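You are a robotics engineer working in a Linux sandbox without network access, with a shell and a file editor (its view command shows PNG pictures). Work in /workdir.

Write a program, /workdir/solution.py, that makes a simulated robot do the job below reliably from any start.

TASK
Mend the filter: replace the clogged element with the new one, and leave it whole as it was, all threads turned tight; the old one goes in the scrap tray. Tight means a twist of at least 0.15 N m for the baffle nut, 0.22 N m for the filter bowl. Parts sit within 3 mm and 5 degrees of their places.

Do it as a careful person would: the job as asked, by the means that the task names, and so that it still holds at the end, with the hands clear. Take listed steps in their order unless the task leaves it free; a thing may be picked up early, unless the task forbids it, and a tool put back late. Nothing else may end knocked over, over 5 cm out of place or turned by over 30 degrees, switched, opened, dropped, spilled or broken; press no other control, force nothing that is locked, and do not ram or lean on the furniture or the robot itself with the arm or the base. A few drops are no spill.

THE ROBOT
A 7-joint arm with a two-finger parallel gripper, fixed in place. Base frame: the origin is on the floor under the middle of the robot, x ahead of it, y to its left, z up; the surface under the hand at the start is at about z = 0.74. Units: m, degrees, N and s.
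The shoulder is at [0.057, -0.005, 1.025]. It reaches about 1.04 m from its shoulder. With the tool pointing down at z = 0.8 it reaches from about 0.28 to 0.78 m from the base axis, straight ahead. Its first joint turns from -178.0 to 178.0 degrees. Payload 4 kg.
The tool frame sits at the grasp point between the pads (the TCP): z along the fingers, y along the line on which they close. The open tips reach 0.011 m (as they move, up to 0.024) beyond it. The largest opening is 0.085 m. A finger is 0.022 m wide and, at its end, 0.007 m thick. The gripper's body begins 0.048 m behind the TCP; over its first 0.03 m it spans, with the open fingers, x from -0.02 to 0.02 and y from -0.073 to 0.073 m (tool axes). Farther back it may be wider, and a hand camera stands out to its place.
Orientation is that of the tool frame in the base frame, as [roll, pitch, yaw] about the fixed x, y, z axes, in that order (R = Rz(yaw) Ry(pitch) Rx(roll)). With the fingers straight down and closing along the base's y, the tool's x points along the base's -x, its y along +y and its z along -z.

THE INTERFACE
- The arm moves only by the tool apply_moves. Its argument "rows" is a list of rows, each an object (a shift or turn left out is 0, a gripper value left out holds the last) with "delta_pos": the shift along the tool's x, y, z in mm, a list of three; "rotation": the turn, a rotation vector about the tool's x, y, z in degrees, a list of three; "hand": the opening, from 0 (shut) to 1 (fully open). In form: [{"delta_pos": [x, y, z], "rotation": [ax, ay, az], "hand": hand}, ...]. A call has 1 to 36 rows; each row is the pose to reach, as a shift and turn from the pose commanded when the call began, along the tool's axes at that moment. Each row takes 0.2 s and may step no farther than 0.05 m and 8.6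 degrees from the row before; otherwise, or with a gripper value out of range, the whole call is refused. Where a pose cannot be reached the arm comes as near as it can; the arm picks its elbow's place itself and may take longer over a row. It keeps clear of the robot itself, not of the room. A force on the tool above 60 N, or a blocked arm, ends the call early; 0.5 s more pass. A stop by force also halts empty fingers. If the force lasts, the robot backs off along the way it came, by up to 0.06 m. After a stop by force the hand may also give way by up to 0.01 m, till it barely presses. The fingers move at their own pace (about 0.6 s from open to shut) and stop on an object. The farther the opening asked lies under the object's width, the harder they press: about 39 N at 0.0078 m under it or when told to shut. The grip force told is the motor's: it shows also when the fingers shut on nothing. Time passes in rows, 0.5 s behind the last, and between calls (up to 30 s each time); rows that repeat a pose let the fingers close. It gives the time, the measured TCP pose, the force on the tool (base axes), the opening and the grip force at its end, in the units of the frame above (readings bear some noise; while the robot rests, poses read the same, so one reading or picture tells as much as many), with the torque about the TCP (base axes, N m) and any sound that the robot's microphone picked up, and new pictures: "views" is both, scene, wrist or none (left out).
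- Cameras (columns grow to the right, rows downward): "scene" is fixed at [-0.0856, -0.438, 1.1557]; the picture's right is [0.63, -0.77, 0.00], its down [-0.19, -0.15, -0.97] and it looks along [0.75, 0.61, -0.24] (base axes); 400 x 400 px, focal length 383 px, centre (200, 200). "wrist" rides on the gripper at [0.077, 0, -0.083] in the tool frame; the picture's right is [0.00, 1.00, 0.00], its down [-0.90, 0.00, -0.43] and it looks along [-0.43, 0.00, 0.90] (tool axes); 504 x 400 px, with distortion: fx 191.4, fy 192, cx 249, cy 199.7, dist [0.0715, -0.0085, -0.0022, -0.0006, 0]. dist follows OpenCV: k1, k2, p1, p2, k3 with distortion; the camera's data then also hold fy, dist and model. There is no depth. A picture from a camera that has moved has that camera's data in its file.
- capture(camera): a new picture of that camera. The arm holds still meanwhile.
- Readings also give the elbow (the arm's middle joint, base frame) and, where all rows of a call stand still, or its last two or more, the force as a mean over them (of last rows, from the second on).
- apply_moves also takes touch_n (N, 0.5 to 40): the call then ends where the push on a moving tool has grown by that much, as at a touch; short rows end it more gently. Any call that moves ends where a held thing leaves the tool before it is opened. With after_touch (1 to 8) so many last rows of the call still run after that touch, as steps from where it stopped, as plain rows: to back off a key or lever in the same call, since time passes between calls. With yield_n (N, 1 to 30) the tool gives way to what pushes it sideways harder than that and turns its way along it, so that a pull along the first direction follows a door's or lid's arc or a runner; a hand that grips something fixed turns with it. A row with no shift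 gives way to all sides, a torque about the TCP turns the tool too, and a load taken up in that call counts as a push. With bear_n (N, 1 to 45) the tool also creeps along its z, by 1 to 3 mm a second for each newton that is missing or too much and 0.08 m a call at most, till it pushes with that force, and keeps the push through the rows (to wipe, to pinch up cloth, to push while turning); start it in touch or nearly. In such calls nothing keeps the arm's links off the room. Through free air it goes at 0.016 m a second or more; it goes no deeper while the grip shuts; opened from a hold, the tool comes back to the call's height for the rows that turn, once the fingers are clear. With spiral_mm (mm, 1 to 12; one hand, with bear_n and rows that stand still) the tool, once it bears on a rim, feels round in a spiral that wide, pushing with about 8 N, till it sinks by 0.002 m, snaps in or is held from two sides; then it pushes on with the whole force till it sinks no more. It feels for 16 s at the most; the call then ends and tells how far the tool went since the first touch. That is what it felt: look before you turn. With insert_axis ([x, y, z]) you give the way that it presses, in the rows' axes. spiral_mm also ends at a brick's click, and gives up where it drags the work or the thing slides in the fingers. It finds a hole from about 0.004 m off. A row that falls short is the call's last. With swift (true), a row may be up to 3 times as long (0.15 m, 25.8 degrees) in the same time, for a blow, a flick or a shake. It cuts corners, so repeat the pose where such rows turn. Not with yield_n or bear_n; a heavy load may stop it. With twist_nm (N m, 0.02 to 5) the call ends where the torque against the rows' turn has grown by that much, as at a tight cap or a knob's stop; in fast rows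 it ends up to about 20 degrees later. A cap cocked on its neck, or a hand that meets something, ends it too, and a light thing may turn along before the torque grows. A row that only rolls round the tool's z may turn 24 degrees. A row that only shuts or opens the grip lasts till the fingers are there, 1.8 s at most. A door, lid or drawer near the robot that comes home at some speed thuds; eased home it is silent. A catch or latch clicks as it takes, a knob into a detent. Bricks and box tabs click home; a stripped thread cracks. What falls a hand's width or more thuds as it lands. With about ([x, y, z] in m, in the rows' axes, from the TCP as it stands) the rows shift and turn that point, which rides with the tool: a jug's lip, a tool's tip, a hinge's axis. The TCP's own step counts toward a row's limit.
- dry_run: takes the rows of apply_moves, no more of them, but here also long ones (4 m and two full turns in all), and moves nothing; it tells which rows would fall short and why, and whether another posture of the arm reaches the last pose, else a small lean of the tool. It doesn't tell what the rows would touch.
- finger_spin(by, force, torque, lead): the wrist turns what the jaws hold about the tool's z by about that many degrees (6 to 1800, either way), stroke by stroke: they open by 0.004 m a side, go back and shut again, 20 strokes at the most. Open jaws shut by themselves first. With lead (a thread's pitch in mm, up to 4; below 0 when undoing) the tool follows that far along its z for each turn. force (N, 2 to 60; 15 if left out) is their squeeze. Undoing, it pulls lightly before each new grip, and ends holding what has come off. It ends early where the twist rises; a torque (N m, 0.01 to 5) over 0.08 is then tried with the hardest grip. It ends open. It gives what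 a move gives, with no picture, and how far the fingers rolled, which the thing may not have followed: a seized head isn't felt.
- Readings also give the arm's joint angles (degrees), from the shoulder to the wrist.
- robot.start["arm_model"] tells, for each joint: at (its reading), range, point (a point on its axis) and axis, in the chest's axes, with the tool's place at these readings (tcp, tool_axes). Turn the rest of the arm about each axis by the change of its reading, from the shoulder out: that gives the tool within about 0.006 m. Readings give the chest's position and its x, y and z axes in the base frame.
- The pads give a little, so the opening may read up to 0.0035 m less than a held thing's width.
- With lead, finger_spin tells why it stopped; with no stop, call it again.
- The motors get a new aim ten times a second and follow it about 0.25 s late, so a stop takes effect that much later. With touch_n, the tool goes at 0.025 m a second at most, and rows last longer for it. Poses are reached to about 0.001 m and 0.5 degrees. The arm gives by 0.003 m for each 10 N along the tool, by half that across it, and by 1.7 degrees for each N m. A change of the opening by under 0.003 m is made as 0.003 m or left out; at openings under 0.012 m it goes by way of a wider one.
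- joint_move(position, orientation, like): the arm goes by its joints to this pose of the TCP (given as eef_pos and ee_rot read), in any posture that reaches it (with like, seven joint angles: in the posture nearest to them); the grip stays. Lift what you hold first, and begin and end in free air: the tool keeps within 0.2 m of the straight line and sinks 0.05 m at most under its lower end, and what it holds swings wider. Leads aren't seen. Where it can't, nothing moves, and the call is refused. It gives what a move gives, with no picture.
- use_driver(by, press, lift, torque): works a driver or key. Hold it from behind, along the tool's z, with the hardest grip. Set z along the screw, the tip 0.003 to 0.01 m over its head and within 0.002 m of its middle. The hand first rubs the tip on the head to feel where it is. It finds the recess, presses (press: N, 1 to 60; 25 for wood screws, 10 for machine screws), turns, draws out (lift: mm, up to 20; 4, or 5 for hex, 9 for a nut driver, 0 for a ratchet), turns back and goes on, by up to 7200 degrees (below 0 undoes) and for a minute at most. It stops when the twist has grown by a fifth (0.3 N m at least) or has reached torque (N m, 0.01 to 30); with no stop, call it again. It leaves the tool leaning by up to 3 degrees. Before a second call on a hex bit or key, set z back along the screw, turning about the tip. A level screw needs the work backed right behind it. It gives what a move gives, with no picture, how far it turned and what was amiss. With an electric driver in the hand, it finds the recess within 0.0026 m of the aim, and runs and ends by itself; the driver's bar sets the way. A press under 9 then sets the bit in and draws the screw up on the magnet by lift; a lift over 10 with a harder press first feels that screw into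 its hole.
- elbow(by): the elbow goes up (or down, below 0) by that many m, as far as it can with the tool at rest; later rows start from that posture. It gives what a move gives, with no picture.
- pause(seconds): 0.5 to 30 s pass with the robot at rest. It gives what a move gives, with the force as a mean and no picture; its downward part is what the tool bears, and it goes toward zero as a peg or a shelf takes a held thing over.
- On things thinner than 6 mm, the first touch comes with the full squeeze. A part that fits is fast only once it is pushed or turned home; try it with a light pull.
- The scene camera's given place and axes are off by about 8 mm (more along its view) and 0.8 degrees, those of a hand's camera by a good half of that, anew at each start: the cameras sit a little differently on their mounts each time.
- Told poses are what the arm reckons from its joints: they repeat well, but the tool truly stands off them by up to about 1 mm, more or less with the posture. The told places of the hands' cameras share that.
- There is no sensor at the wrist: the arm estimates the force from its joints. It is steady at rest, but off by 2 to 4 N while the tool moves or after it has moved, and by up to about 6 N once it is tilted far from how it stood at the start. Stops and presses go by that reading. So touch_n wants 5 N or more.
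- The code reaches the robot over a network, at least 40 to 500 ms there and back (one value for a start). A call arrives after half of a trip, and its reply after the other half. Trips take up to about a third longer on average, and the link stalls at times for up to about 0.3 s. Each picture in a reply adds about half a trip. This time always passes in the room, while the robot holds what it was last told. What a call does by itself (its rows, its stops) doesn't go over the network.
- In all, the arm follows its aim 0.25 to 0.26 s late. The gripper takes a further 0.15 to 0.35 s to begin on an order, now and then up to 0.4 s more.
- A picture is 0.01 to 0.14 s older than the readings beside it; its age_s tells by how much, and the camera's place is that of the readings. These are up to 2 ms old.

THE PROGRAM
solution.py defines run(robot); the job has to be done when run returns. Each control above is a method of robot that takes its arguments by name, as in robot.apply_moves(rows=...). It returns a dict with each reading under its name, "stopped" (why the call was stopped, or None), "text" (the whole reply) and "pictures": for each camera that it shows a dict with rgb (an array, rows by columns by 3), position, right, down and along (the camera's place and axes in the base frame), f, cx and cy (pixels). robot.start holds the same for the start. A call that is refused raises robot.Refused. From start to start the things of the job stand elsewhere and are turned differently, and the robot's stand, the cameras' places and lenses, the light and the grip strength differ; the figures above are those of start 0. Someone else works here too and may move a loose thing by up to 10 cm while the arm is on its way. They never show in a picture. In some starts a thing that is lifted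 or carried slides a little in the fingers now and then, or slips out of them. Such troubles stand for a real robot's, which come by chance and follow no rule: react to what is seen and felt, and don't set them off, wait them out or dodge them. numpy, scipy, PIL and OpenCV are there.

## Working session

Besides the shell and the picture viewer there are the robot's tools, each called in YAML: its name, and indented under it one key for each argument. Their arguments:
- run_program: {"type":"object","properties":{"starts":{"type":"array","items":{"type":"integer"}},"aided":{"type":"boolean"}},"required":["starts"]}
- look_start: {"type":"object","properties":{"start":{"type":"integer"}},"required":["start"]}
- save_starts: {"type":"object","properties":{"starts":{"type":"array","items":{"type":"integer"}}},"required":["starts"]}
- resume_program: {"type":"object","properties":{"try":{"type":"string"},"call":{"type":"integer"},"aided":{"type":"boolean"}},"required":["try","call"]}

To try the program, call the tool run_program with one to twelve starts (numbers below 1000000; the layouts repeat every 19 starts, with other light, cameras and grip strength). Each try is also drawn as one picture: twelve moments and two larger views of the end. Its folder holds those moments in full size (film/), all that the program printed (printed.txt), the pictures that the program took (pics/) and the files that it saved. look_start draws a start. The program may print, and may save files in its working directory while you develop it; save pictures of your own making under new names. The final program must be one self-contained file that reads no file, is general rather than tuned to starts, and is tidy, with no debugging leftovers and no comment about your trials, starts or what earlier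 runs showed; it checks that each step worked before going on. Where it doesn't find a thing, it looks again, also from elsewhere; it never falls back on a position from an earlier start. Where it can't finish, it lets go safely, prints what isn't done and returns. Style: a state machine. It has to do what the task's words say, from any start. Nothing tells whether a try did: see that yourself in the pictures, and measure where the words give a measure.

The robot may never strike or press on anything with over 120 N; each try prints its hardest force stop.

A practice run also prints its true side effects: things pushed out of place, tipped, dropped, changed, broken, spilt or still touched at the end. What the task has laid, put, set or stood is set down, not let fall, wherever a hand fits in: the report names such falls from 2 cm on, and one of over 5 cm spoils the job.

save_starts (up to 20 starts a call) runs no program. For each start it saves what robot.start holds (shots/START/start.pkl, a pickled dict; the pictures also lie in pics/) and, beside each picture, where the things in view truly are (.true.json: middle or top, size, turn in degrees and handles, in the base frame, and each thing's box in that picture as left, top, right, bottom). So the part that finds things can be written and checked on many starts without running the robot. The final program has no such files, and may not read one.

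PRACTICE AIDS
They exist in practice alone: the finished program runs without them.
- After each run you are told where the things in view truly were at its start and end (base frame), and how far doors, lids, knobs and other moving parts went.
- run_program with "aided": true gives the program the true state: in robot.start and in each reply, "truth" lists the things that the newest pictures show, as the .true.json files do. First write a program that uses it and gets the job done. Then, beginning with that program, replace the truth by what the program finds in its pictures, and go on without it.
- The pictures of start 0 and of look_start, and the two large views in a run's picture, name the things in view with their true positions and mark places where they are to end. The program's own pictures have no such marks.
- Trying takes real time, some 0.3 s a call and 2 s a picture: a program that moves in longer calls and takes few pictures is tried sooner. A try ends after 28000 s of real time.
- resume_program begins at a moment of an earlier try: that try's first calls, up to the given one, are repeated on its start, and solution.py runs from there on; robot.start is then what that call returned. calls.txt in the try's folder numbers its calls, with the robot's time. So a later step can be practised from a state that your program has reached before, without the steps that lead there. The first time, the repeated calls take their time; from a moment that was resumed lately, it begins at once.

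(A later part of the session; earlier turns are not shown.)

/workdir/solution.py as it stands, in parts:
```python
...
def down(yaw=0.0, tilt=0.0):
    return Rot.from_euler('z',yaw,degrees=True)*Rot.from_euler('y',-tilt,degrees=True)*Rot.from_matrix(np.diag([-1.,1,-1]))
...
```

```bash
cd /workdir; df -h . | tail -1; free -g | head -2; python3 -c "
import pickle,numpy as np,cv2,scipy
print(cv2.__version__,scipy.__version__,np.__version__)
from scipy.spatial.transform import Rotation as Rot
for s in range(19):
    d=pickle.load(open(f'shots/{s}/start.pkl','rb')); c=d['pictures']['wrist']
    R=Rot.from_euler('xyz',d['ee_rot'],degrees=True).inv()
    print(s,R.apply(c['position']-d['eef_pos']).round(3),R.apply(c['along']).round(2),c['f'],c['cx'],c['cy'],c['dist'][:2],d['joint angles'])
"; grep -il crack runs/*/printed.txt
```

```text
/dev/vda        252G  1.5G   80G   2% /
               total        used        free      shared  buff/cache   available
Mem:               3           0           3           0           0           3
4.12.0 1.16.1 2.3.5
0 [ 0.077 -0.001 -0.083] [-0.43  0.    0.9 ] 191.4 249.0 199.7 [ 0.0715 -0.0085] [-29.4, 23.7, -68.8, 76.5, 22.2, 94.1, 144.1]
1 [ 0.076  0.    -0.083] [-0.43 -0.    0.9 ] 191.4 249.0 199.7 [ 0.0715 -0.0085] [1.6, 13.2, 33.0, 82.1, -7.1, 86.8, -149.0]
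2 [ 0.076  0.001 -0.082] [-0.43 -0.    0.9 ] 191.4 249.0 199.7 [ 0.0715 -0.0085] [-3.3, 16.8, -42.0, 77.6, 11.1, 89.7, 142.4]
3 [ 0.078 -0.001 -0.083] [-0.43  0.    0.9 ] 191.4 249.0 199.7 [ 0.0715 -0.0085] [-13.7, 0.6, 7.0, 86.2, -0.1, 93.2, -159.2]
4 [ 0.076  0.    -0.083] [-0.43 -0.    0.9 ] 191.4 249.0 199.7 [ 0.0715 -0.0085] [-108.1, -27.5, -72.1, 87.8, -26.6, 100.1, -146.8]
5 [ 0.076 -0.    -0.083] [-0.43  0.    0.9 ] 191.4 249.0 199.7 [ 0.0715 -0.0085] [-50.1, 15.5, -90.1, 81.5, 15.6, 98.2, 142.3]
6 [ 0.078  0.001 -0.083] [-0.43 -0.    0.9 ] 191.4 249.0 199.7 [ 0.0715 -0.0085] [-13.2, 13.5, 28.8, 80.2, -6.5, 87.9, -138.4]
7 [ 0.077  0.001 -0.083] [-0.43  0.    0.9 ] 191.4 249.0 199.7 [ 0.0715 -0.0085] [23.3, 14.0, -15.1, 70.5, 3.6, 96.0, 142.4]
8 [ 0.078  0.001 -0.083] [-0.43 -0.    0.9 ] 191.4 249.0 199.7 [ 0.0715 -0.0085] [107.5, -28.8, 68.5, 84.6, 27.7, 105.0, 145.9]
9 [ 0.076  0.    -0.083] [-0.43 -0.    0.9 ] 191.4 249.0 199.7 [ 0.0715 -0.0085] [106.7, -35.6, 64.8, 90.4, 32.9, 104.0, 142.2]
10 [ 0.076  0.001 -0.083] [-0.43  0.    0.9 ] 191.4 249.0 199.7 [ 0.0715 -0.0085] [-27.5, 2.4, 19.1, 79.0, -0.8, 98.7, -133.5]
11 [ 0.077  0.    -0.083] [-0.43 -0.    0.9 ] 191.4 249.0 199.7 [ 0.0715 -0.0085] [22.5, 7.7, 48.4, 78.9, -5.8, 95.9, -154.9]
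12 [ 0.078  0.001 -0.083] [-0.43  0.    0.9 ] 191.4 249.0 199.7 [ 0.0715 -0.0085] [-28.1, 17.3, -64.2, 87.3, 15.6, 85.1, 143.6]
13 [ 0.077 -0.001 -0.083] [-0.43  0.    0.9 ] 191.4 249.0 199.7 [ 0.0715 -0.0085] [-54.9, 3.4, 2.8, 87.9, -0.3, 88.6, -122.2]
14 [ 0.076  0.    -0.082] [-0.43 -0.    0.9 ] 191.4 249.0 199.7 [ 0.0715 -0.0085] [43.3, 2.3, -1.2, 88.6, 0.0, 89.1, 135.5]
15 [ 0.077 -0.001 -0.083] [-0.43 -0.    0.9 ] 191.4 249.0 199.7 [ 0.0715 -0.0085] [1.6, 19.0, 39.7, 81.8, -12.1, 83.5, -142.1]
16 [ 0.077  0.    -0.083] [-0.43 -0.    0.9 ] 191.4 249.0 199.7 [ 0.0715 -0.0085] [-12.5, 0.7, 7.0, 84.0, -0.1, 95.4, -160.5]
17 [ 0.077 -0.001 -0.083] [-0.43 -0.    0.9 ] 191.4 249.0 199.7 [ 0.0715 -0.0085] [108.0, -34.7, 65.1, 89.2, 32.3, 104.5, 141.5]
18 [ 0.077  0.001 -0.083] [-0.43 -0.    0.9 ] 191.4 249.0 199.7 [ 0.0715 -0.0085] [38.5, 14.6, -2.4, 79.5, 0.6, 86.0, 139.2]
```

```bash
cd /workdir; cat > dev/arm.py <<'E'
import numpy as np
import cv2
from scipy.optimize import least_squares
from scipy.spatial.transform import Rotation as Rot

FULL_OPENING = 0.085
FLIP = Rot.from_euler("x", 180, degrees=True)


def pose(x, y, z, heading, lean=(0.0, 0.0)):
    """A hand pose: place, the heading of its camera side, and its lean from straight down."""
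    return np.array([x, y, z, heading, lean[0], lean[1]], float)


def rotation(p):
    return (Rot.from_rotvec([p[4], p[5], 0.0], degrees=True)
            * Rot.from_euler("z", p[3], degrees=True) * FLIP)


def wrap(angle):
    return (angle + 180.0) % 360.0 - 180.0


def bearing(xy):
    """The heading at which the wrist joint stands in the middle of its range over this place."""
    return np.degrees(np.arctan2(xy[1], xy[0] - 0.06))


def lean_for(direction):
    """The lean that points the fingers along this direction."""
    axis = np.cross([0.0, 0.0, -1.0], direction)
    size = np.linalg.norm(axis)
    return axis[:2] / max(size, 1e-9) * np.degrees(np.arctan2(size, -direction[2]))


class Arm:
    """Moves given as poses in the base frame."""

    def __init__(self, robot):
        self.robot = robot
        self.reply = robot.start
        self.aim = pose(0, 0, 0, 0)
        self.aim = self.here

    @property
    def here(self):
        turn = Rot.from_euler("xyz", self.reply["ee_rot"], degrees=True)
        lean = lean_for(turn.apply([0.0, 0.0, 1.0]))
        side = (Rot.from_rotvec([*lean, 0.0], degrees=True).inv() * turn).apply([1.0, 0.0, 0.0])
        heading = np.degrees(np.arctan2(side[1], side[0]))
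        middle = bearing(self.reply["eef_pos"]) + self.reply["joint angles"][6]
        return pose(*self.reply["eef_pos"], middle + wrap(heading - middle), lean)

    @property
    def opening(self):
        return self.reply["opening"]

    @property
    def force(self):
        return np.array(self.reply["ft_force"])

    def call(self, control, **arguments):
        self.reply = getattr(self.robot, control)(**arguments)
        return self.reply

    def follow(self, path, opening=None, **options):
        """Runs a list of poses; tells whether the arm came through without a stop."""
        for first in range(0, len(path), 36):
            back = rotation(self.aim).inv()
            rows = [{"delta_pos": (1000 * back.apply(p[:3] - self.aim[:3])).tolist(),
                     "rotation": (back * rotation(p)).as_rotvec(degrees=True).tolist()}
                    for p in path[first:first + 36]]
            if opening is not None:
                rows[0]["hand"] = float(np.clip(opening / FULL_OPENING, 0.0, 1.0))
            self.call("apply_moves", rows=rows, **options)
            if self.reply["stopped"] or "out of reach" in self.reply["text"]:
                self.aim = self.here
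                return False
            self.aim = path[first:first + 36][-1].copy()
        return True

    def line(self, start, end, step=0.035, turn=20.0):
        change = end - start
        if np.abs(change[4:]).max() > 1e-6:
            turn = min(turn, 7.0)
        count = int(np.ceil(max(np.linalg.norm(change[:3]) / step,
                                (abs(change[3]) + np.linalg.norm(change[4:])) / turn, 1.0)))
        return [start + change * i / count for i in range(1, count + 1)]

    def move(self, *targets, step=0.035, turn=20.0, opening=None, **options):
        path = [self.aim]
        for target in targets:
            path += self.line(path[-1], target, step, turn)
        return self.follow(path[1:] + path[-1:], opening, **options)

    def shifted(self, dz=0.0, turn=0.0):
        return self.aim + [0, 0, dz, turn, 0, 0]

    def settle(self, target):
        """Trims the hand onto a pose in free air."""
        for _ in range(3):
            error = np.abs(self.here - target)
            if error[:3].max() < 0.0005 and error[3] < 2 and error[4:].max() < 0.25:
                break
            self.aim = self.here
            self.move(target)
        self.aim = target.copy()

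    def fingers(self, opening):
        self.follow([self.aim], opening)
        return self.opening
E
cat > dev/collect.py <<'E'
import pickle
class Log(Arm):
    def __init__(s,robot):
        s.shots=[]; s.tag=''; s.truth={}
        super().__init__(robot)
    def call(s,control,**k):
        r=super().call(control,**k)
        ex=[l for l in r['text'].split('\n')[7:] if not l.startswith(('chest','elbow','joint','finger_force'))]
        print(s.tag,r['time'],(s.here*[1000,1000,1000,1,1,1]).round(1).tolist(),'F',r['ft_force'],'Tz',r['wrist_torque'][2],'op',r['opening'],r['finger_force'],'j3',r['joint angles'][2],r['joint angles'][6],ex or '')
        return r
    def snap(s,tag):
        r=s.robot.capture(camera='wrist')
        c=dict(r['pictures']['wrist']); c['rgb']=cv2.imencode('.png',c['rgb'])[1]
        tr={t['name']:t for t in r['truth'] if 'centre' in t}
        s.truth.update(tr)
        s.shots.append(dict(tag=tag,pos=s.reply['eef_pos'],rot=s.reply['ee_rot'],opening=s.opening,cam=c,truth=tr))
        print('SNAP',tag,{k:(v['centre'],v['tilt']) for k,v in tr.items() if 'leaf' not in k})
    def T(s,n): return np.array(s.truth[n]['centre'])
def run(robot):
    a=Log(robot)
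    try: job(robot,a)
    finally: pickle.dump(a.shots,open('shots.pkl','wb'))
def undo(a,F,z,pitch,width):
    az=bearing(F)
    a.move(pose(*F,0.93,az-125),opening=width+0.022); a.move(pose(*F,z,az-125),step=0.02); a.settle(a.aim)
    for k in range(12):
        a.fingers(0); z0=a.here[2]; rise=pitch*250/360
        a.move(a.shifted(0.002),a.shifted(0.002+rise,250),a.shifted(0.005+rise,250))
        if a.here[2]-z0>rise+0.0035: return True
        z+=rise
        a.move(pose(*F,z,az+125)); a.fingers(width+0.014); a.move(pose(*F,z,az-125))
def park(a,xy,z,width,name):
    a.move(pose(*a.aim[:2],0.96 if width>0.04 else 0.92,a.aim[3]),step=0.02); a.snap('lifted '+name)
    h=bearing(xy)-90
    a.move(pose(*xy,a.aim[2],h)); a.snap('carried '+name)
    a.move(pose(*xy,z+0.03,h)); a.snap('held '+name)
    a.move(pose(*xy,z-0.015,h),step=0.004,touch_n=6); a.fingers(width+0.025); a.snap('parked '+name)
    a.move(a.shifted(0.08)); a.snap('over '+name); a.move(pose(*xy,0.95,h))
def pick(a,name,z,width,h):
    p=a.T(name)[:2]; h=bearing(p)+h
    a.move(pose(*a.aim[:2],0.97,a.aim[3]),pose(*p,0.97,h),opening=0.085); a.snap('high '+name)
    for i in range(4):
        a.move(pose(*p,z+0.07,h)); a.snap('hover '+name)
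        q=a.T(name)[:2]
        if np.linalg.norm(q-p)<0.001 and i: break
        p=q
    a.move(pose(*p,z,h),step=0.02,opening=width+0.025); a.settle(a.aim); a.snap('around '+name); a.fingers(0); a.snap('gripped '+name)
    a.move(a.shifted(0.03)); a.snap('held '+name)
    a.move(pose(*p,0.96 if width>0.04 else 0.92,h)); a.snap('lifted '+name)
    return a.opening>0.02
def screw(a,F,pitch,width,name):
    az=bearing(F); a.tag='screw '+name
    a.move(a.shifted(-0.002))
    for k in range(12):
        ok=a.move(a.shifted(-pitch*250/360,-250),turn=12,twist_nm=0.4)
        if not ok or k==0: a.snap('turned '+name)
        if not ok: break
        z=a.here[2]
        a.fingers(width+0.014); a.move(pose(*F,z,az+125)); a.fingers(0); a.move(a.shifted(-0.001))
    a.fingers(width+0.025); a.move(pose(*F,0.93,az)); a.snap('tight '+name)
def job(robot,a):
    a.snap('start')
    a.call('joint_move',position=[0.5,0,1.12],orientation=[180,0,-90],like=[0,20,0,80,0,80,-90]); a.aim=a.here
    for p in [pose(0.5,0,1.08,-90),pose(0.62,-0.15,1.08,0),pose(0.62,0.15,1.08,0),pose(0.5,0.15,1.08,90)]:
        a.move(p); a.snap('survey')
    F=a.T('filter bowl')[:2]; az=bearing(F)
    a.move(pose(*F,1.08,az+135))
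    for z,h in [(0.99,135),(0.99,15),(0.99,-105),(0.93,-135),(0.93,-45),(0.93,45),(0.93,135)]:
        a.move(pose(*F,z,az+h)); a.snap('calib')
    a.tag='undo bowl'; undo(a,F,0.862,0.002,0.054); a.snap('free bowl')
    a.tag='park bowl'; park(a,F+[-0.02,-0.2],0.81,0.054,'filter bowl')
    a.move(pose(*F,0.95,az)); a.move(pose(*F,0.9,az)); a.snap('nut on')
    a.tag='undo nut'; undo(a,F,0.87,0.001,0.028); a.snap('free nut')
    a.tag='park nut'; park(a,F+[-0.12,-0.08],0.77,0.028,'baffle nut')
    a.tag='old'; a.move(pose(*F,0.95,az)); a.move(pose(*F,0.9,az)); a.snap('old on')
    a.move(pose(*F,0.842,az),step=0.02); a.settle(a.aim); a.fingers(0); a.snap('gripped old')
    park(a,a.T('scrap tray')[:2],0.794,0.029,'clogged element')
    a.tag='new'
    for i in range(2):
        if not pick(a,'element',0.79,0.029,0 if a.T('element')[0]<F[0]+0.03 else 90): continue
        a.move(pose(*F,0.92,az)); a.snap('above element'); a.move(pose(*F,0.865,az),step=0.01); a.settle(a.aim); a.snap('entering element')
        if a.opening>0.02: break
    a.move(pose(*F,0.83,az),step=0.003,touch_n=8); a.fingers(0.055); a.snap('seated element'); a.move(pose(*F,0.9,az)); a.snap('new on')
    a.tag='nut'
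    for i in range(2):
        if not pick(a,'baffle nut',0.77,0.028,-90): continue
        a.move(pose(*F,0.92,az+125)); a.move(pose(*F,0.893,az+125),step=0.01); a.settle(a.aim); a.snap('above nut')
        if a.opening>0.02: break
    a.move(pose(*F,0.872,az+125),step=0.002,touch_n=6); a.snap('touch nut')
    screw(a,F,0.001,0.028,'baffle nut')
    a.tag='bowl'
    for i in range(2):
        if not pick(a,'filter bowl',0.81,0.054,-90): continue
        a.move(pose(*F,0.96,az+125)); a.snap('above bowl'); a.move(pose(*F,0.885,az+125),step=0.01); a.settle(a.aim); a.snap('entering bowl')
        if a.opening>0.02: break
    a.move(pose(*F,0.86,az+125),step=0.002,touch_n=6); a.snap('touch bowl')
    screw(a,F,0.002,0.054,'filter bowl')
E
cat dev/arm.py dev/collect.py > solution.py
```

```text
(no output)
```

run_program:
  starts: [4,8]
  aided: true

```text
start 4: the program crashed; ended at 8 s after 5 calls; force stops 0; side effects: none; picture: runs/014_start4/film.png
truly, at the start (base frame, m): element middle [0.582, 0.236, 0.765], turned -95.0 degrees; filter bowl middle [0.718, -0.098, 0.846], turned -90.0 degrees; scrap tray top [0.76, 0.074, 0.744], turned -53.0 degrees
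truly, at the end (base frame, m): element middle [0.582, 0.236, 0.765], turned -95.0 degrees; filter bowl middle [0.718, -0.098, 0.846], turned -90.0 degrees; scrap tray top [0.76, 0.074, 0.744], turned -53.0 degrees; scrap tray middle [0.76, 0.074, 0.757], turned -53.0 degrees
SNAP start {'element': ([0.582, 0.236, 0.765], 0), 'filter bowl': ([0.718, -0.098, 0.846], 0)}
 5.9 [500.0, -0.1, 1119.9, -89.9, -0.1, -0.1] F [2.3, 0.4, -1.0] Tz -0.11 op 0.0851 0.1 j3 0.4 -89.7 
 7.2 [500.2, 0.1, 1080.2, -90.0, -0.1, -0.1] F [0.2, -1.8, 1.4] Tz -0.13 op 0.0851 0.0 j3 0.5 -89.8 
SNAP survey {'element': ([0.582, 0.236, 0.765], 0), 'filter bowl': ([0.718, -0.098, 0.846], 0), 'scrap tray': ([0.76, 0.074, 0.757], 0)}
Traceback (most recent call last):
  File "solution.py", line 132, in run
    try: job(robot,a)
         ~~~^^^^^^^^^
  File "solution.py", line 176, in job
    a.move(p); a.snap('survey')
    ~~~~~~^^^
  File "solution.py", line 94, in move
    return self.follow(path[1:] + path[-1:], opening, **options)
           ~~~~~~~~~~~^^^^^^^^^^^^^^^^^^^^^^^^^^^^^^^^^^^^^^^^^^
  File "solution.py", line 75, in follow
    self.call("apply_moves", rows=rows, **options)
    ~~~~~~~~~^^^^^^^^^^^^^^^^^^^^^^^^^^^^^^^^^^^^^
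  File "solution.py", line 118, in call
    r=super().call(control,**k)
  File "solution.py", line 63, in call
    self.reply = getattr(self.robot, control)(**arguments)
                 ~~~~~~~~~~~~~~~~~~~~~~~~~~~~^^^^^^^^^^^^^
Refused: row 1 steps farther than a row can; nothing moved

start 8: the program crashed; ended at 17 s after 5 calls; force stops 0; side effects: none; picture: runs/014_start8/film.png
truly, at the start (base frame, m): element middle [0.617, 0.138, 0.765], turned -123.0 degrees; filter bowl middle [0.668, -0.098, 0.846], turned -90.0 degrees; scrap tray top [0.712, 0.308, 0.744], turned 94.0 degrees
truly, at the end (base frame, m): element middle [0.617, 0.138, 0.765], turned -123.0 degrees; filter bowl middle [0.668, -0.098, 0.846], turned -90.0 degrees
SNAP start {'element': ([0.617, 0.138, 0.765], 0), 'filter bowl': ([0.668, -0.098, 0.846], 0)}
 13.5 [500.2, 0.4, 1119.9, -89.8, -0.3, -0.0] F [-0.3, 0.4, 1.3] Tz -0.1 op 0.0853 0.0 j3 2.1 -89.3 
 15.1 [499.5, 0.2, 1080.3, -90.3, 0.4, -0.0] F [-0.9, 0.3, 0.1] Tz -0.16 op 0.0853 0.0 j3 2.2 -89.2 
SNAP survey {'element': ([0.617, 0.138, 0.765], 0), 'filter bowl': ([0.668, -0.098, 0.846], 0)}
Traceback (most recent call last):
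  File "solution.py", line 132, in run
    try: job(robot,a)
         ~~~^^^^^^^^^
  File "solution.py", line 176, in job
    a.move(p); a.snap('survey')
    ~~~~~~^^^
  File "solution.py", line 94, in move
    return self.follow(path[1:] + path[-1:], opening, **options)
           ~~~~~~~~~~~^^^^^^^^^^^^^^^^^^^^^^^^^^^^^^^^^^^^^^^^^^
  File "solution.py", line 75, in follow
    self.call("apply_moves", rows=rows, **options)
    ~~~~~~~~~^^^^^^^^^^^^^^^^^^^^^^^^^^^^^^^^^^^^^
  File "solution.py", line 118, in call
    r=super().call(control,**k)
  File "solution.py", line 63, in call
    self.reply = getattr(self.robot, control)(**arguments)
                 ~~~~~~~~~~~~~~~~~~~~~~~~~~~~^^^^^^^^^^^^^
Refused: row 1 steps farther than a row can; nothing moved
```

```bash
cd /workdir; ls runs | tail -2; ls runs/$(ls runs | tail -1)
```

```text
014_start4
014_start8
calls.txt
film
film.png
pics
printed.txt
shots.pkl
solution.py
```

```bash
cd /workdir; python3 - <<'E'
s=open('dev/arm.py').read()
s=s.replace("""        if np.abs(change[4:]).max() > 1e-6:
            turn = min(turn, 7.0)""","""        if np.abs([*change[:2], *start[4:], *end[4:]]).max() > 1e-6:
            turn = min(turn, 8.0)""")
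open('dev/arm.py','w').write(s)
E
cat dev/arm.py dev/collect.py > solution.py
```

```text
(no output)
```

run_program:
  starts: [4,8]
  aided: true

```text
start 4: the program crashed; ended at 29 s after 18 calls; force stops 0; side effects: none; picture: runs/015_start4/film.png
truly, at the start (base frame, m): element middle [0.582, 0.236, 0.765], turned -95.0 degrees; filter bowl middle [0.718, -0.098, 0.846], turned -90.0 degrees; scrap tray top [0.76, 0.074, 0.744], turned -53.0 degrees
truly, at the end (base frame, m): element middle [0.582, 0.236, 0.765], turned -95.0 degrees; filter bowl middle [0.718, -0.098, 0.846], turned -90.0 degrees; scrap tray top [0.76, 0.074, 0.744], turned -53.0 degrees; scrap tray middle [0.76, 0.074, 0.757], turned -53.0 degrees; air filter leaflet middle [1.055, 0.079, 0.873], turned -86.0 degrees
.846], 0), 'scrap tray': ([0.76, 0.074, 0.757], 0)}
 17.4 [498.9, 149.7, 1080.3, 90.3, 0.0, -0.5] F [0.1, 0.0, 0.2] Tz 0.03 op 0.0851 0.0 j3 -35.2 59.7 
SNAP survey {'element': ([0.582, 0.236, 0.765], 0), 'filter bowl': ([0.718, -0.098, 0.846], 0), 'scrap tray': ([0.76, 0.074, 0.757], 0)}
 20.7 [697.3, -74.9, 1080.3, 123.3, -0.1, -0.7] F [0.3, 0.3, -1.5] Tz -0.06 op 0.0851 0.1 j3 -33.3 129.2 ['out of reach, approached as far as the arm can: row 10 (row 10: joint 4, 6 at its end (1 is at the shoulder); short by 0.031 m and 3.0 degrees)']
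 22.3 [717.4, -97.6, 989.5, 126.7, -0.2, 0.1] F [0.1, -0.8, -0.6] Tz -0.1 op 0.0851 0.1 j3 -39.8 126.9 
SNAP calib {'element': ([0.582, 0.236, 0.765], 0), 'filter bowl': ([0.718, -0.098, 0.846], 0), 'scrap tray': ([0.76, 0.074, 0.757], 0)}
 25.4 [717.5, -97.7, 989.7, 6.6, 0.2, 0.2] F [0.6, -0.6, -0.3] Tz -0.15 op 0.0851 0.0 j3 17.6 19.0 
SNAP calib {'element': ([0.582, 0.236, 0.765], 0), 'filter bowl': ([0.718, -0.098, 0.846], 0), 'scrap tray': ([0.76, 0.074, 0.757], 0)}
 28.7 [717.9, -98.2, 990.2, -113.6, -0.0, 0.2] F [-0.7, -0.7, -0.5] Tz 0.03 op 0.0851 0.1 j3 33.2 -98.1 
SNAP calib {'element': ([0.582, 0.236, 0.765], 0), 'filter bowl': ([0.718, -0.098, 0.846], 0), 'scrap tray': ([0.76, 0.074, 0.757], 0)}
Traceback (most recent call last):
  File "solution.py", line 132, in run
    try: job(robot,a)
         ~~~^^^^^^^^^
  File "solution.py", line 180, in job
    a.move(pose(*F,z,az+h)); a.snap('calib')
    ~~~~~~^^^^^^^^^^^^^^^^^
  File "solution.py", line 94, in move
    return self.follow(path[1:] + path[-1:], opening, **options)
           ~~~~~~~~~~~^^^^^^^^^^^^^^^^^^^^^^^^^^^^^^^^^^^^^^^^^^
  File "solution.py", line 75, in follow
    self.call("apply_moves", rows=rows, **options)
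    ~~~~~~~~~^^^^^^^^^^^^^^^^^^^^^^^^^^^^^^^^^^^^^
  File "solution.py", line 118, in call
    r=super().call(control,**k)
  File "solution.py", line 63, in call
    self.reply = getattr(self.robot, control)(**arguments)
                 ~~~~~~~~~~~~~~~~~~~~~~~~~~~~^^^^^^^^^^^^^
Refused: row 1 steps farther than a row can; nothing moved

start 8: the program crashed; ended at 43 s after 18 calls; force stops 0; side effects: none; picture: runs/015_start8/film.png
truly, at the start (base frame, m): element middle [0.617, 0.138, 0.765], turned -123.0 degrees; filter bowl middle [0.668, -0.098, 0.846], turned -90.0 degrees; scrap tray top [0.712, 0.308, 0.744], turned 94.0 degrees
truly, at the end (base frame, m): element middle [0.617, 0.138, 0.765], turned -123.0 degrees; filter bowl middle [0.668, -0.098, 0.846], turned -90.0 degrees; scrap tray top [0.712, 0.308, 0.744], turned 94.0 degrees; air filter leaflet middle [0.897, -0.014, 0.873], turned -100.0 degrees
nt': ([0.617, 0.138, 0.765], 0), 'filter bowl': ([0.668, -0.098, 0.846], 0)}
 23.5 [620.4, 150.3, 1080.0, -0.1, 0.1, 0.3] F [-0.4, -0.4, -1.0] Tz 0.04 op 0.0853 0.0 j3 -12.9 -19.0 
SNAP survey {'element': ([0.617, 0.138, 0.765], 0), 'filter bowl': ([0.668, -0.098, 0.846], 0), 'scrap tray': ([0.712, 0.308, 0.757], 0)}
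 27.9 [500.8, 150.2, 1080.7, 89.8, 0.1, -0.3] F [-0.4, 1.2, 0.5] Tz -0.09 op 0.0853 0.0 j3 -36.5 58.8 
SNAP survey {'element': ([0.617, 0.138, 0.765], 0), 'filter bowl': ([0.668, -0.098, 0.846], 0), 'scrap tray': ([0.712, 0.308, 0.757], 0)}
 31.9 [667.3, -99.2, 1080.0, 125.8, 0.3, -0.2] F [-2.7, 0.9, 0.5] Tz -0.13 op 0.0853 0.0 j3 -35.7 126.9 
 33.8 [667.5, -98.5, 990.2, 125.8, 0.1, -0.0] F [-1.2, 1.0, -0.8] Tz -0.21 op 0.0853 0.0 j3 -37.9 121.5 
SNAP calib {'element': ([0.617, 0.138, 0.765], 0), 'filter bowl': ([0.668, -0.098, 0.846], 0)}
 37.4 [667.6, -97.7, 990.3, 5.4, 0.2, 0.0] F [-1.5, 0.1, -0.7] Tz -0.08 op 0.0853 0.0 j3 49.2 32.2 
SNAP calib {'element': ([0.617, 0.138, 0.765], 0), 'filter bowl': ([0.668, -0.098, 0.846], 0)}
 41.4 [667.3, -98.0, 989.9, -114.3, -0.0, -0.1] F [-1.0, 0.3, 1.5] Tz -0.21 op 0.0853 0.0 j3 69.9 -81.0 
SNAP calib {'element': ([0.617, 0.138, 0.765], 0), 'filter bowl': ([0.668, -0.098, 0.846], 0)}
Traceback (most recent call last):
  File "solution.py", line 132, in run
    try: job(robot,a)
         ~~~^^^^^^^^^
  File "solution.py", line 180, in job
    a.move(pose(*F,z,az+h)); a.snap('calib')
    ~~~~~~^^^^^^^^^^^^^^^^^
  File "solution.py", line 94, in move
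    return self.follow(path[1:] + path[-1:], opening, **options)
           ~~~~~~~~~~~^^^^^^^^^^^^^^^^^^^^^^^^^^^^^^^^^^^^^^^^^^
  File "solution.py", line 75, in follow
    self.call("apply_moves", rows=rows, **options)
    ~~~~~~~~~^^^^^^^^^^^^^^^^^^^^^^^^^^^^^^^^^^^^^
  File "solution.py", line 118, in call
    r=super().call(control,**k)
  File "solution.py", line 63, in call
    self.reply = getattr(self.robot, control)(**arguments)
                 ~~~~~~~~~~~~~~~~~~~~~~~~~~~~^^^^^^^^^^^^^
Refused: row 1 steps farther than a row can; nothing moved
```

```bash
cd /workdir; ls runs | tail -2
```

```text
015_start4
015_start8
```

```bash
cd /workdir; python3 - <<'E'
s=open('dev/arm.py').read()
s=s.replace("""        if np.abs([*change[:2], *start[4:], *end[4:]]).max() > 1e-6:
""","""        only_rolls = (np.abs([*start[4:], *end[4:]]).max() < 1e-6
                      and np.linalg.norm(change[:3]) < 2e-5 * abs(change[3]))
        if not only_rolls:
""")
open('dev/arm.py','w').write(s)
E
cat dev/arm.py dev/collect.py > solution.py
```

```text
(no output)
```

run_program:
  starts: [4,8]
  aided: true

```text
start 4: the program ran to its end; ended at 605 s after 289 calls; force stops 0; side effects: none; picture: runs/016_start4/film.png
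truly, at the start (base frame, m): element middle [0.582, 0.236, 0.765], turned -95.0 degrees; filter bowl middle [0.718, -0.098, 0.846], turned -90.0 degrees; scrap tray top [0.76, 0.074, 0.744], turned -53.0 degrees
truly, at the end (base frame, m): filter bowl middle [0.718, -0.098, 0.846], turned 87.0 degrees; clogged element middle [0.761, 0.073, 0.769], turned -165.0 degrees; scrap tray top [0.76, 0.074, 0.744], turned -53.0 degrees; scrap tray middle [0.76, 0.074, 0.757], turned -53.0 degrees; air filter leaflet middle [1.055, 0.079, 0.873], turned -86.0 degrees
0.05 op 0.068 0.0 j3 2.3 -124.0 
screw filter bowl 565.9 [718.0, -98.2, 865.8, 116.8, 0.1, -0.0] F [0.5, -0.8, -3.6] Tz -0.21 op 0.068 0.0 j3 -56.5 105.8 
screw filter bowl 567.8 [717.8, -98.2, 865.8, 116.7, 0.1, 0.0] F [0.1, -0.4, -3.9] Tz -0.17 op 0.0532 39.1 j3 -56.4 105.8 
screw filter bowl 568.9 [717.8, -98.2, 865.8, 116.7, 0.1, 0.0] F [0.2, -0.4, -1.7] Tz -0.17 op 0.0532 39.4 j3 -56.4 105.8 
screw filter bowl 574.8 [718.0, -98.2, 864.3, -133.6, 0.1, -0.2] F [-0.4, 0.2, 0.7] Tz -0.16 op 0.0532 39.0 j3 -16.4 -131.3 
screw filter bowl 576.2 [718.0, -98.2, 863.0, -133.6, 0.1, -0.1] F [0.5, 1.3, -1.6] Tz -0.22 op 0.0689 0.0 j3 -16.4 -131.3 
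screw filter bowl 581.4 [717.8, -98.5, 864.4, 116.8, -0.1, 0.0] F [-1.6, 0.6, -1.4] Tz -0.16 op 0.0689 0.0 j3 -57.8 105.2 
screw filter bowl 583.2 [718.0, -98.4, 864.3, 116.7, -0.1, 0.0] F [-1.1, 1.3, -1.4] Tz -0.15 op 0.0532 39.4 j3 -57.8 105.2 
screw filter bowl 584.3 [718.0, -98.4, 864.3, 116.7, -0.1, 0.0] F [-1.4, 1.2, 0.6] Tz -0.14 op 0.0532 39.8 j3 -57.7 105.2 
screw filter bowl 589.4 [718.2, -98.0, 862.5, -133.6, 0.2, -0.3] F [-1.9, -0.5, 2.1] Tz -0.01 op 0.0532 39.2 j3 -12.1 -129.6 
screw filter bowl 590.7 [718.3, -98.0, 861.6, -133.3, 0.0, 0.0] F [-0.3, -1.3, -2.8] Tz -0.17 op 0.0683 0.0 j3 -12.0 -129.3 
screw filter bowl 595.8 [718.5, -97.9, 862.7, 116.8, -0.0, -0.1] F [-0.9, 0.2, -2.0] Tz -0.13 op 0.0683 0.0 j3 -54.7 106.1 
screw filter bowl 597.6 [718.0, -98.1, 862.5, 116.8, -0.1, 0.0] F [-0.9, 0.7, -2.2] Tz -0.1 op 0.0535 39.7 j3 -54.6 106.0 
screw filter bowl 598.6 [718.0, -98.1, 862.5, 116.7, -0.1, 0.0] F [-1.0, 0.5, -0.3] Tz -0.14 op 0.0535 39.6 j3 -54.6 106.0 
screw filter bowl 600.8 [718.7, -97.8, 862.2, 42.8, 0.1, 0.1] F [0.2, 0.3, -1.5] Tz -0.55 op 0.0532 38.2 j3 -45.0 35.2 ['stopped in row 8: the torque grew by the amount asked; the commanded pose is now the measured one']
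SNAP turned filter bowl {'element': ([0.718, -0.098, 0.817], 0), 'filter bowl': ([0.718, -0.098, 0.846], 0), 'clogged element': ([0.761, 0.073, 0.769], 0), 'scrap tray': ([0.76, 0.074, 0.757], 0)}
screw filter bowl 602.4 [718.7, -97.8, 862.1, 43.4, 0.1, 0.1] F [-0.1, 0.0, -2.6] Tz -0.25 op 0.0795 0.2 j3 -45.1 35.7 
screw filter bowl 604.9 [717.7, -97.6, 930.2, -7.8, -0.1, -0.2] F [-0.4, -1.2, -2.0] Tz -0.21 op 0.0795 0.0 j3 -36.2 -10.4 
SNAP tight filter bowl {'element': ([0.718, -0.098, 0.817], 0), 'filter bowl': ([0.718, -0.098, 0.846], 0), 'clogged element': ([0.761, 0.073, 0.769], 0), 'scrap tray': ([0.76, 0.074, 0.757], 0)}

start 8: the program ran to its end; ended at 740 s after 313 calls; force stops 0; side effects: none; picture: runs/016_start8/film.png
truly, at the start (base frame, m): element middle [0.617, 0.138, 0.765], turned -123.0 degrees; filter bowl middle [0.668, -0.098, 0.846], turned -90.0 degrees; scrap tray top [0.712, 0.308, 0.744], turned 94.0 degrees
truly, at the end (base frame, m): element middle [0.668, -0.099, 0.817], turned -146.0 degrees; baffle nut middle [0.668, -0.098, 0.852], turned 128.0 degrees; clogged element middle [0.712, 0.308, 0.769], turned -146.0 degrees; air filter leaflet middle [0.897, -0.014, 0.873], turned -100.0 degrees; scrap tray middle [0.712, 0.308, 0.757], turned 94.0 degrees
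52.1, -274.6, 898.8, 5.7, -0.4, -0.8] F [0.2, 0.4, -0.5] Tz -0.1 op 0.0 22.4 j3 -52.0 11.2 
bowl 693.6 [658.1, -204.6, 883.2, 49.4, -0.3, -0.7] F [0.2, -0.2, -1.1] Tz -0.13 op 0.0 22.9 j3 -58.4 43.7 
bowl 701.7 [664.4, -134.8, 868.6, 92.7, -0.1, -0.4] F [0.4, -0.2, -0.8] Tz -0.09 op 0.0 23.1 j3 -65.3 76.2 
bowl 704.5 [665.8, -127.7, 866.9, 100.5, -0.7, -0.3] F [-0.6, -1.1, -0.4] Tz -0.06 op 0.0 22.7 j3 -65.5 82.8 ["stopped in row 9: the force on the tool changed by as much as was asked; the commanded pose now lies on the row's line, as far along as the tool got"]
SNAP touch bowl {'element': ([0.668, -0.099, 0.817], 0), 'baffle nut': ([0.668, -0.098, 0.852], 0), 'filter bowl': ([0.642, -0.5, 0.768], 92)}
screw filter bowl 706.8 [666.0, -127.8, 864.9, 100.5, -0.5, -0.4] F [0.0, -0.5, 0.7] Tz -0.15 op 0.0 22.2 j3 -65.4 82.7 
screw filter bowl 714.8 [666.0, -127.6, 863.8, -149.4, -0.6, -0.4] F [-0.1, -0.6, 0.6] Tz 0.04 op 0.0 22.4 j3 -18.4 -147.1 
SNAP turned filter bowl {'element': ([0.668, -0.099, 0.817], 0), 'baffle nut': ([0.668, -0.098, 0.852], 0), 'filter bowl': ([0.642, -0.5, 0.768], 92), 'clogged element': ([0.712, 0.308, 0.769], 0)}
screw filter bowl 717.6 [663.1, -136.6, 862.0, -149.7, -1.1, 0.3] F [-3.7, -8.9, -1.3] Tz 0.02 op 0.0689 0.1 j3 -18.1 -146.8 
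screw filter bowl 725.6 [667.8, -97.0, 863.5, 115.8, 0.1, -0.2] F [-0.7, -0.1, -1.4] Tz -0.22 op 0.0681 0.0 j3 -67.7 94.5 
screw filter bowl 728.5 [667.7, -97.6, 864.2, 115.7, 0.1, -0.2] F [0.5, 1.3, 1.0] Tz -0.18 op 0.0369 28.1 j3 -67.6 94.4 
screw filter bowl 729.9 [667.8, -97.6, 864.1, 115.7, -0.0, -0.1] F [-1.0, 0.4, 4.8] Tz -0.34 op 0.0369 28.2 j3 -67.6 94.4 
screw filter bowl 731.5 [667.8, -97.2, 863.1, 98.4, -0.2, -0.1] F [-1.3, 0.0, -0.5] Tz -0.5 op 0.0359 25.3 j3 -65.0 77.8 ['stopped in row 3: the torque grew by the amount asked; the commanded pose is now the measured one']
SNAP turned filter bowl {'element': ([0.668, -0.099, 0.817], 0), 'baffle nut': ([0.668, -0.098, 0.852], 0), 'filter bowl': ([0.642, -0.5, 0.768], 92), 'scrap tray': ([0.712, 0.308, 0.757], 0)}
screw filter bowl 735.0 [667.8, -97.0, 864.0, 99.1, -0.2, -0.0] F [-1.2, 0.9, 0.4] Tz -0.03 op 0.0788 0.1 j3 -65.1 78.6 
screw filter bowl 739.1 [668.1, -98.1, 931.0, -8.4, 0.0, -0.0] F [-1.7, 0.8, -1.1] Tz -0.05 op 0.0788 0.0 j3 -49.4 -19.5 
SNAP tight filter bowl {'element': ([0.668, -0.099, 0.817], 0), 'baffle nut': ([0.668, -0.098, 0.852], 0), 'filter bowl': ([0.642, -0.5, 0.768], 92), 'scrap tray': ([0.712, 0.308, 0.757], 0)}
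```

```bash
cd /workdir; ls runs | tail -2
```

```text
016_start4
016_start8
```

```bash
cd /workdir; f=runs/016_start8/printed.txt; grep -n -E "stopped|reach|sound|hear|thud|slid|left" $f | cut -c1-330; echo; grep -E "^bowl|SNAP.*bowl \{" $f | tail -42 | head -30| sed -E "s/'(element|baffle nut|clogged element|scrap tray)': \([^)]*\),? ?//g" | cut -c1-250
```

```text
54:park bowl 143.1 [647.5, -297.9, 958.5, -116.5, 0.3, -0.0] F [-0.3, 0.7, 0.1] Tz 0.12 op 0.0 22.7 j3 -10.1 -92.3 ['heard: thud', 'stopped in row 31: the held thing left the tool; the commanded pose is now the measured one']
58:park bowl 148.3 [651.5, -300.0, 871.1, -116.8, -0.0, -1.3] F [-0.7, 2.5, 3.6] Tz -0.09 op 0.0 22.7 j3 -8.6 -92.8 ["stopped in row 3: the force on the tool changed by as much as was asked; the commanded pose now lies on the row's line, as far along as the tool got"]
116:park nut 308.7 [549.7, -176.5, 920.6, -106.2, 0.0, 0.1] F [-1.6, 1.0, -0.1] Tz -0.14 op 0.0 22.6 j3 -9.7 -91.2 ['heard: thud', 'stopped in row 29: the held thing left the tool; the commanded pose is now the measured one']
120:park nut 314.7 [548.4, -177.9, 783.9, -109.8, -0.1, 0.1] F [-0.6, 2.3, 0.7] Tz -0.11 op 0.0 22.6 j3 -6.9 -95.6 ["stopped in row 6: the force on the tool changed by as much as was asked; the commanded pose now lies on the row's line, as far along as the tool got"]
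136:old 341.9 [708.2, 284.9, 919.3, -61.5, 0.4, -0.3] F [-1.4, 0.1, -0.8] Tz -0.2 op 0.0296 27.8 j3 -14.0 -85.4 ['out of reach, approached as far as the arm can: row 12 (row 12: joint 4 at its end (1 is at the shoulder); short by 0.024 m and 3.0 degrees)']
140:old 348.6 [712.1, 307.2, 794.6, -64.6, -0.1, 0.0] F [-0.6, -0.1, -0.3] Tz -0.14 op 0.0296 27.6 j3 -12.0 -91.9 ["stopped in row 11: the force on the tool changed by as much as was asked; the commanded pose now lies on the row's line, as far along as the tool got"]
145:old 356.3 [709.6, 306.6, 882.4, -65.1, 0.0, -0.5] F [0.5, -0.3, -1.2] Tz -0.22 op 0.0536 0.0 j3 -9.8 -90.5 ['out of reach, approached as far as the arm can: row 1 (row 1: joint 4 at its end (1 is at the shoulder); short by 0.017 m and 0.0 degrees)']
146:new 358.2 [708.4, 305.6, 893.2, -65.1, 0.1, -0.7] F [-1.1, 0.7, -0.1] Tz -0.2 op 0.0853 0.0 j3 -9.0 -90.5 ['out of reach, approached as far as the arm can: row 1 (row 1: joint 4 at its end (1 is at the shoulder); short by 0.019 m and 0.0 degrees)']
169:new 392.7 [667.8, -98.8, 842.2, -9.0, 0.1, -0.0] F [-0.3, 1.0, 0.5] Tz -0.14 op 0.0299 27.6 j3 -20.1 -10.1 ["stopped in row 11: the force on the tool changed by as much as was asked; the commanded pose now lies on the row's line, as far along as the tool got"]
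191:nut 426.3 [614.5, -139.7, 920.5, 2.9, 0.4, 0.0] F [-0.3, -0.8, -0.6] Tz -0.15 op 0.0 22.2 j3 -27.0 4.3 ['stopped in row 15: the held thing left the tool; the commanded pose is now the measured one']
211:nut 467.2 [667.9, -98.2, 877.4, 115.7, -0.0, -0.1] F [0.6, 1.9, 0.5] Tz -0.06 op 0.0273 27.4 j3 -51.4 101.1 ["stopped in row 11: the force on the tool changed by as much as was asked; the commanded pose now lies on the row's line, as far along as the tool got"]
255:screw baffle nut 606.4 [667.9, -98.1, 871.9, -57.5, 0.1, 0.1] F [0.1, 2.5, 1.4] Tz -0.28 op 0.0281 27.9 j3 -41.3 -67.8 ['stopped in row 16: the torque grew by the amount asked; the commanded pose is now the measured one']
275:bowl 639.0 [660.9, -178.4, 959.5, 19.1, -0.2, -0.2] F [-2.0, -0.6, 0.1] Tz -0.17 op 0.0385 2.1 j3 -55.8 15.6 ['heard: thud', 'stopped in row 18: the held thing left the tool; the commanded pose is now the measured one']
282:bowl 654.3 [648.7, -363.3, 966.0, -47.6, 0.1, -0.2] F [0.2, 0.9, -0.7] Tz 0.05 op 0.0853 0.1 j3 -42.6 -16.5 ['out of reach, approached as far as the arm can: row 24 (row 24: joint 4 at its end (1 is at the shoulder); short by 0.007 m and 4.0 degrees)']
284:bowl 656.5 [646.5, -374.6, 957.6, -54.9, -0.1, -0.3] F [0.8, 0.8, -0.1] Tz -0.09 op 0.0853 0.0 j3 -42.2 -23.0 ['out of reach, approached as far as the arm can: row 2 (row 2: joint 4 at its end (1 is at the shoulder); short by 0.015 m and 8.0 degrees)']
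286:bowl 658.8 [644.9, -385.9, 949.1, -62.5, -0.1, -0.9] F [-0.3, 0.6, 0.5] Tz -0.06 op 0.0853 0.1 j3 -42.1 -30.1 ['out of reach, approached as far as the arm can: row 2 (row 2: joint 4 at its end (1 is at the shoulder); short by 0.015 m and 8.0 degrees)']
288:bowl 661.1 [642.0, -410.7, 918.4, -77.7, -0.7, -1.0] F [-0.2, 1.3, -0.9] Tz -0.03 op 0.0793 0.0 j3 -41.4 -44.2 ['out of reach, approached as far as the arm can: row 3 (row 3: joint 4 at its end (1 is at the shoulder); short by 0.02 m and 8.0 degrees)']
292:bowl 666.2 [641.1, -409.9, 926.9, -77.6, -0.8, -1.1] F [-1.2, -1.2, 0.4] Tz -0.09 op 0.0 23.0 j3 -41.0 -43.0 ['out of reach, approached as far as the arm can: row 1 (row 1: joint 4 at its end (1 is at the shoulder); short by 0.02 m and 0.0 degrees)']
294:bowl 668.2 [638.9, -415.0, 929.9, -81.5, -1.1, -1.4] F [0.8, -0.2, -0.7] Tz -0.13 op 0.0 22.6 j3 -40.9 -46.9 ['out of reach, approached as far as the arm can: row 1 (row 1: joint 4 at its end (1 is at the shoulder); short by 0.009 m and 4.0 degrees)']
300:bowl 704.5 [665.8, -127.7, 866.9, 100.5, -0.7, -0.3] F [-0.6, -1.1, -0.4] Tz -0.06 op 0.0 22.7 j3 -65.5 82.8 ["stopped in row 9: the force on the tool changed by as much as was asked; the commanded pose now lies on the row's line, as far along as the tool got"]
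309:screw filter bowl 731.5 [667.8, -97.2, 863.1, 98.4, -0.2, -0.1] F [-1.3, 0.0, -0.5] Tz -0.5 op 0.0359 25.3 j3 -65.0 77.8 ['stopped in row 3: the torque grew by the amount asked; the commanded pose is now the measured one']

SNAP hover filter bowl {'filter bowl': ([0.65, -0.29, 0.793], 0)}
bowl 621.6 [651.4, -290.3, 880.7, -115.6, -0.0, -0.1] F [-1.1, 0.8, -0.9] Tz -0.21 op 0.0848 0.0 j3 -32.3 -101.7 
SNAP hover filter bowl {'filter bowl': ([0.65, -0.29, 0.793], 0)}
bowl 624.4 [651.9, -290.4, 810.6, -115.6, -0.0, -0.1] F [-0.1, 1.6, -0.9] Tz -0.03 op 0.0788 0.1 j3 -32.2 -103.7 
bowl 625.8 [650.0, -289.7, 810.0, -116.1, -0.1, -0.2] F [-1.2, -0.3, 0.4] Tz -0.08 op 0.0788 0.0 j3 -32.1 -104.3 
SNAP around filter bowl {'filter bowl': ([0.65, -0.29, 0.793], 0)}
bowl 628.8 [649.8, -289.6, 809.8, -116.1, -0.0, -0.1] F [-1.1, -0.3, 1.1] Tz -0.12 op 0.0541 27.5 j3 -32.1 -104.3 
SNAP gripped filter bowl {'filter bowl': ([0.65, -0.29, 0.794], 0)}
bowl 631.0 [650.0, -290.2, 840.5, -116.1, -0.1, -0.2] F [-0.6, 0.2, -1.8] Tz -0.18 op 0.0541 27.9 j3 -32.0 -103.4 
SNAP held filter bowl {'filter bowl': ([0.65, -0.29, 0.824], 0)}
bowl 633.8 [649.7, -290.2, 959.7, -116.1, -0.0, -0.1] F [-0.8, 0.0, -1.8] Tz -0.15 op 0.0541 27.5 j3 -33.0 -99.6 
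SNAP lifted filter bowl {'filter bowl': ([0.65, -0.29, 0.943], 0)}
bowl 639.0 [660.9, -178.4, 959.5, 19.1, -0.2, -0.2] F [-2.0, -0.6, 0.1] Tz -0.17 op 0.0385 2.1 j3 -55.8 15.6 ['heard: thud', 'stopped in row 18: the held thing left the tool; the commanded pose is now the measured one']
SNAP above bowl {'filter bowl': ([0.643, -0.484, 0.774], 105)}
bowl 643.5 [667.9, -98.1, 885.8, 116.1, -0.2, -0.1] F [-0.7, 1.3, 3.6] Tz -0.15 op 0.0 17.9 j3 -68.1 95.8 
bowl 645.0 [668.2, -98.1, 885.8, 115.5, 0.2, 0.3] F [-0.8, -0.1, 5.0] Tz -0.11 op 0.0 17.8 j3 -68.1 95.7 
bowl 646.4 [668.1, -97.8, 885.8, 116.1, -0.1, -0.2] F [-0.8, -1.1, 3.9] Tz -0.11 op 0.0 17.8 j3 -68.1 95.7 
bowl 647.8 [668.3, -97.8, 885.8, 115.8, 0.0, -0.0] F [-2.6, 0.3, 5.3] Tz -0.08 op 0.0 17.8 j3 -68.0 95.7 
SNAP entering bowl {'filter bowl': ([0.642, -0.5, 0.768], 92), }
bowl 654.3 [648.7, -363.3, 966.0, -47.6, 0.1, -0.2] F [0.2, 0.9, -0.7] Tz 0.05 op 0.0853 0.1 j3 -42.6 -16.5 ['out of reach, approached as far as the arm can: row 24 (row 24: joint 4 at its end (1 is at the shoulder); short by 0.007 m and 4.0 degrees)
SNAP high filter bowl {'filter bowl': ([0.642, -0.5, 0.768], 92), }
bowl 656.5 [646.5, -374.6, 957.6, -54.9, -0.1, -0.3] F [0.8, 0.8, -0.1] Tz -0.09 op 0.0853 0.0 j3 -42.2 -23.0 ['out of reach, approached as far as the arm can: row 2 (row 2: joint 4 at its end (1 is at the shoulder); short by 0.015 m and 8.0 degrees)
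SNAP hover filter bowl {'filter bowl': ([0.642, -0.5, 0.768], 92), }
bowl 658.8 [644.9, -385.9, 949.1, -62.5, -0.1, -0.9] F [-0.3, 0.6, 0.5] Tz -0.06 op 0.0853 0.1 j3 -42.1 -30.1 ['out of reach, approached as far as the arm can: row 2 (row 2: joint 4 at its end (1 is at the shoulder); short by 0.015 m and 8.0 degrees)
SNAP hover filter bowl {'filter bowl': ([0.642, -0.5, 0.768], 92)}
bowl 661.1 [642.0, -410.7, 918.4, -77.7, -0.7, -1.0] F [-0.2, 1.3, -0.9] Tz -0.03 op 0.0793 0.0 j3 -41.4 -44.2 ['out of reach, approached as far as the arm can: row 3 (row 3: joint 4 at its end (1 is at the shoulder); short by 0.02 m and 8.0 degrees)
SNAP around filter bowl {'filter bowl': ([0.642, -0.5, 0.768], 92)}
bowl 664.3 [642.3, -410.3, 918.2, -77.6, -0.7, -1.0] F [-0.3, 1.4, -0.6] Tz -0.03 op 0.0 22.2 j3 -41.4 -44.2 
SNAP gripped filter bowl {'filter bowl': ([0.642, -0.5, 0.768], 92)}
bowl 666.2 [641.1, -409.9, 926.9, -77.6, -0.8, -1.1] F [-1.2, -1.2, 0.4] Tz -0.09 op 0.0 23.0 j3 -41.0 -43.0 ['out of reach, approached as far as the arm can: row 1 (row 1: joint 4 at its end (1 is at the shoulder); short by 0.02 m and 0.0 degrees)']
```

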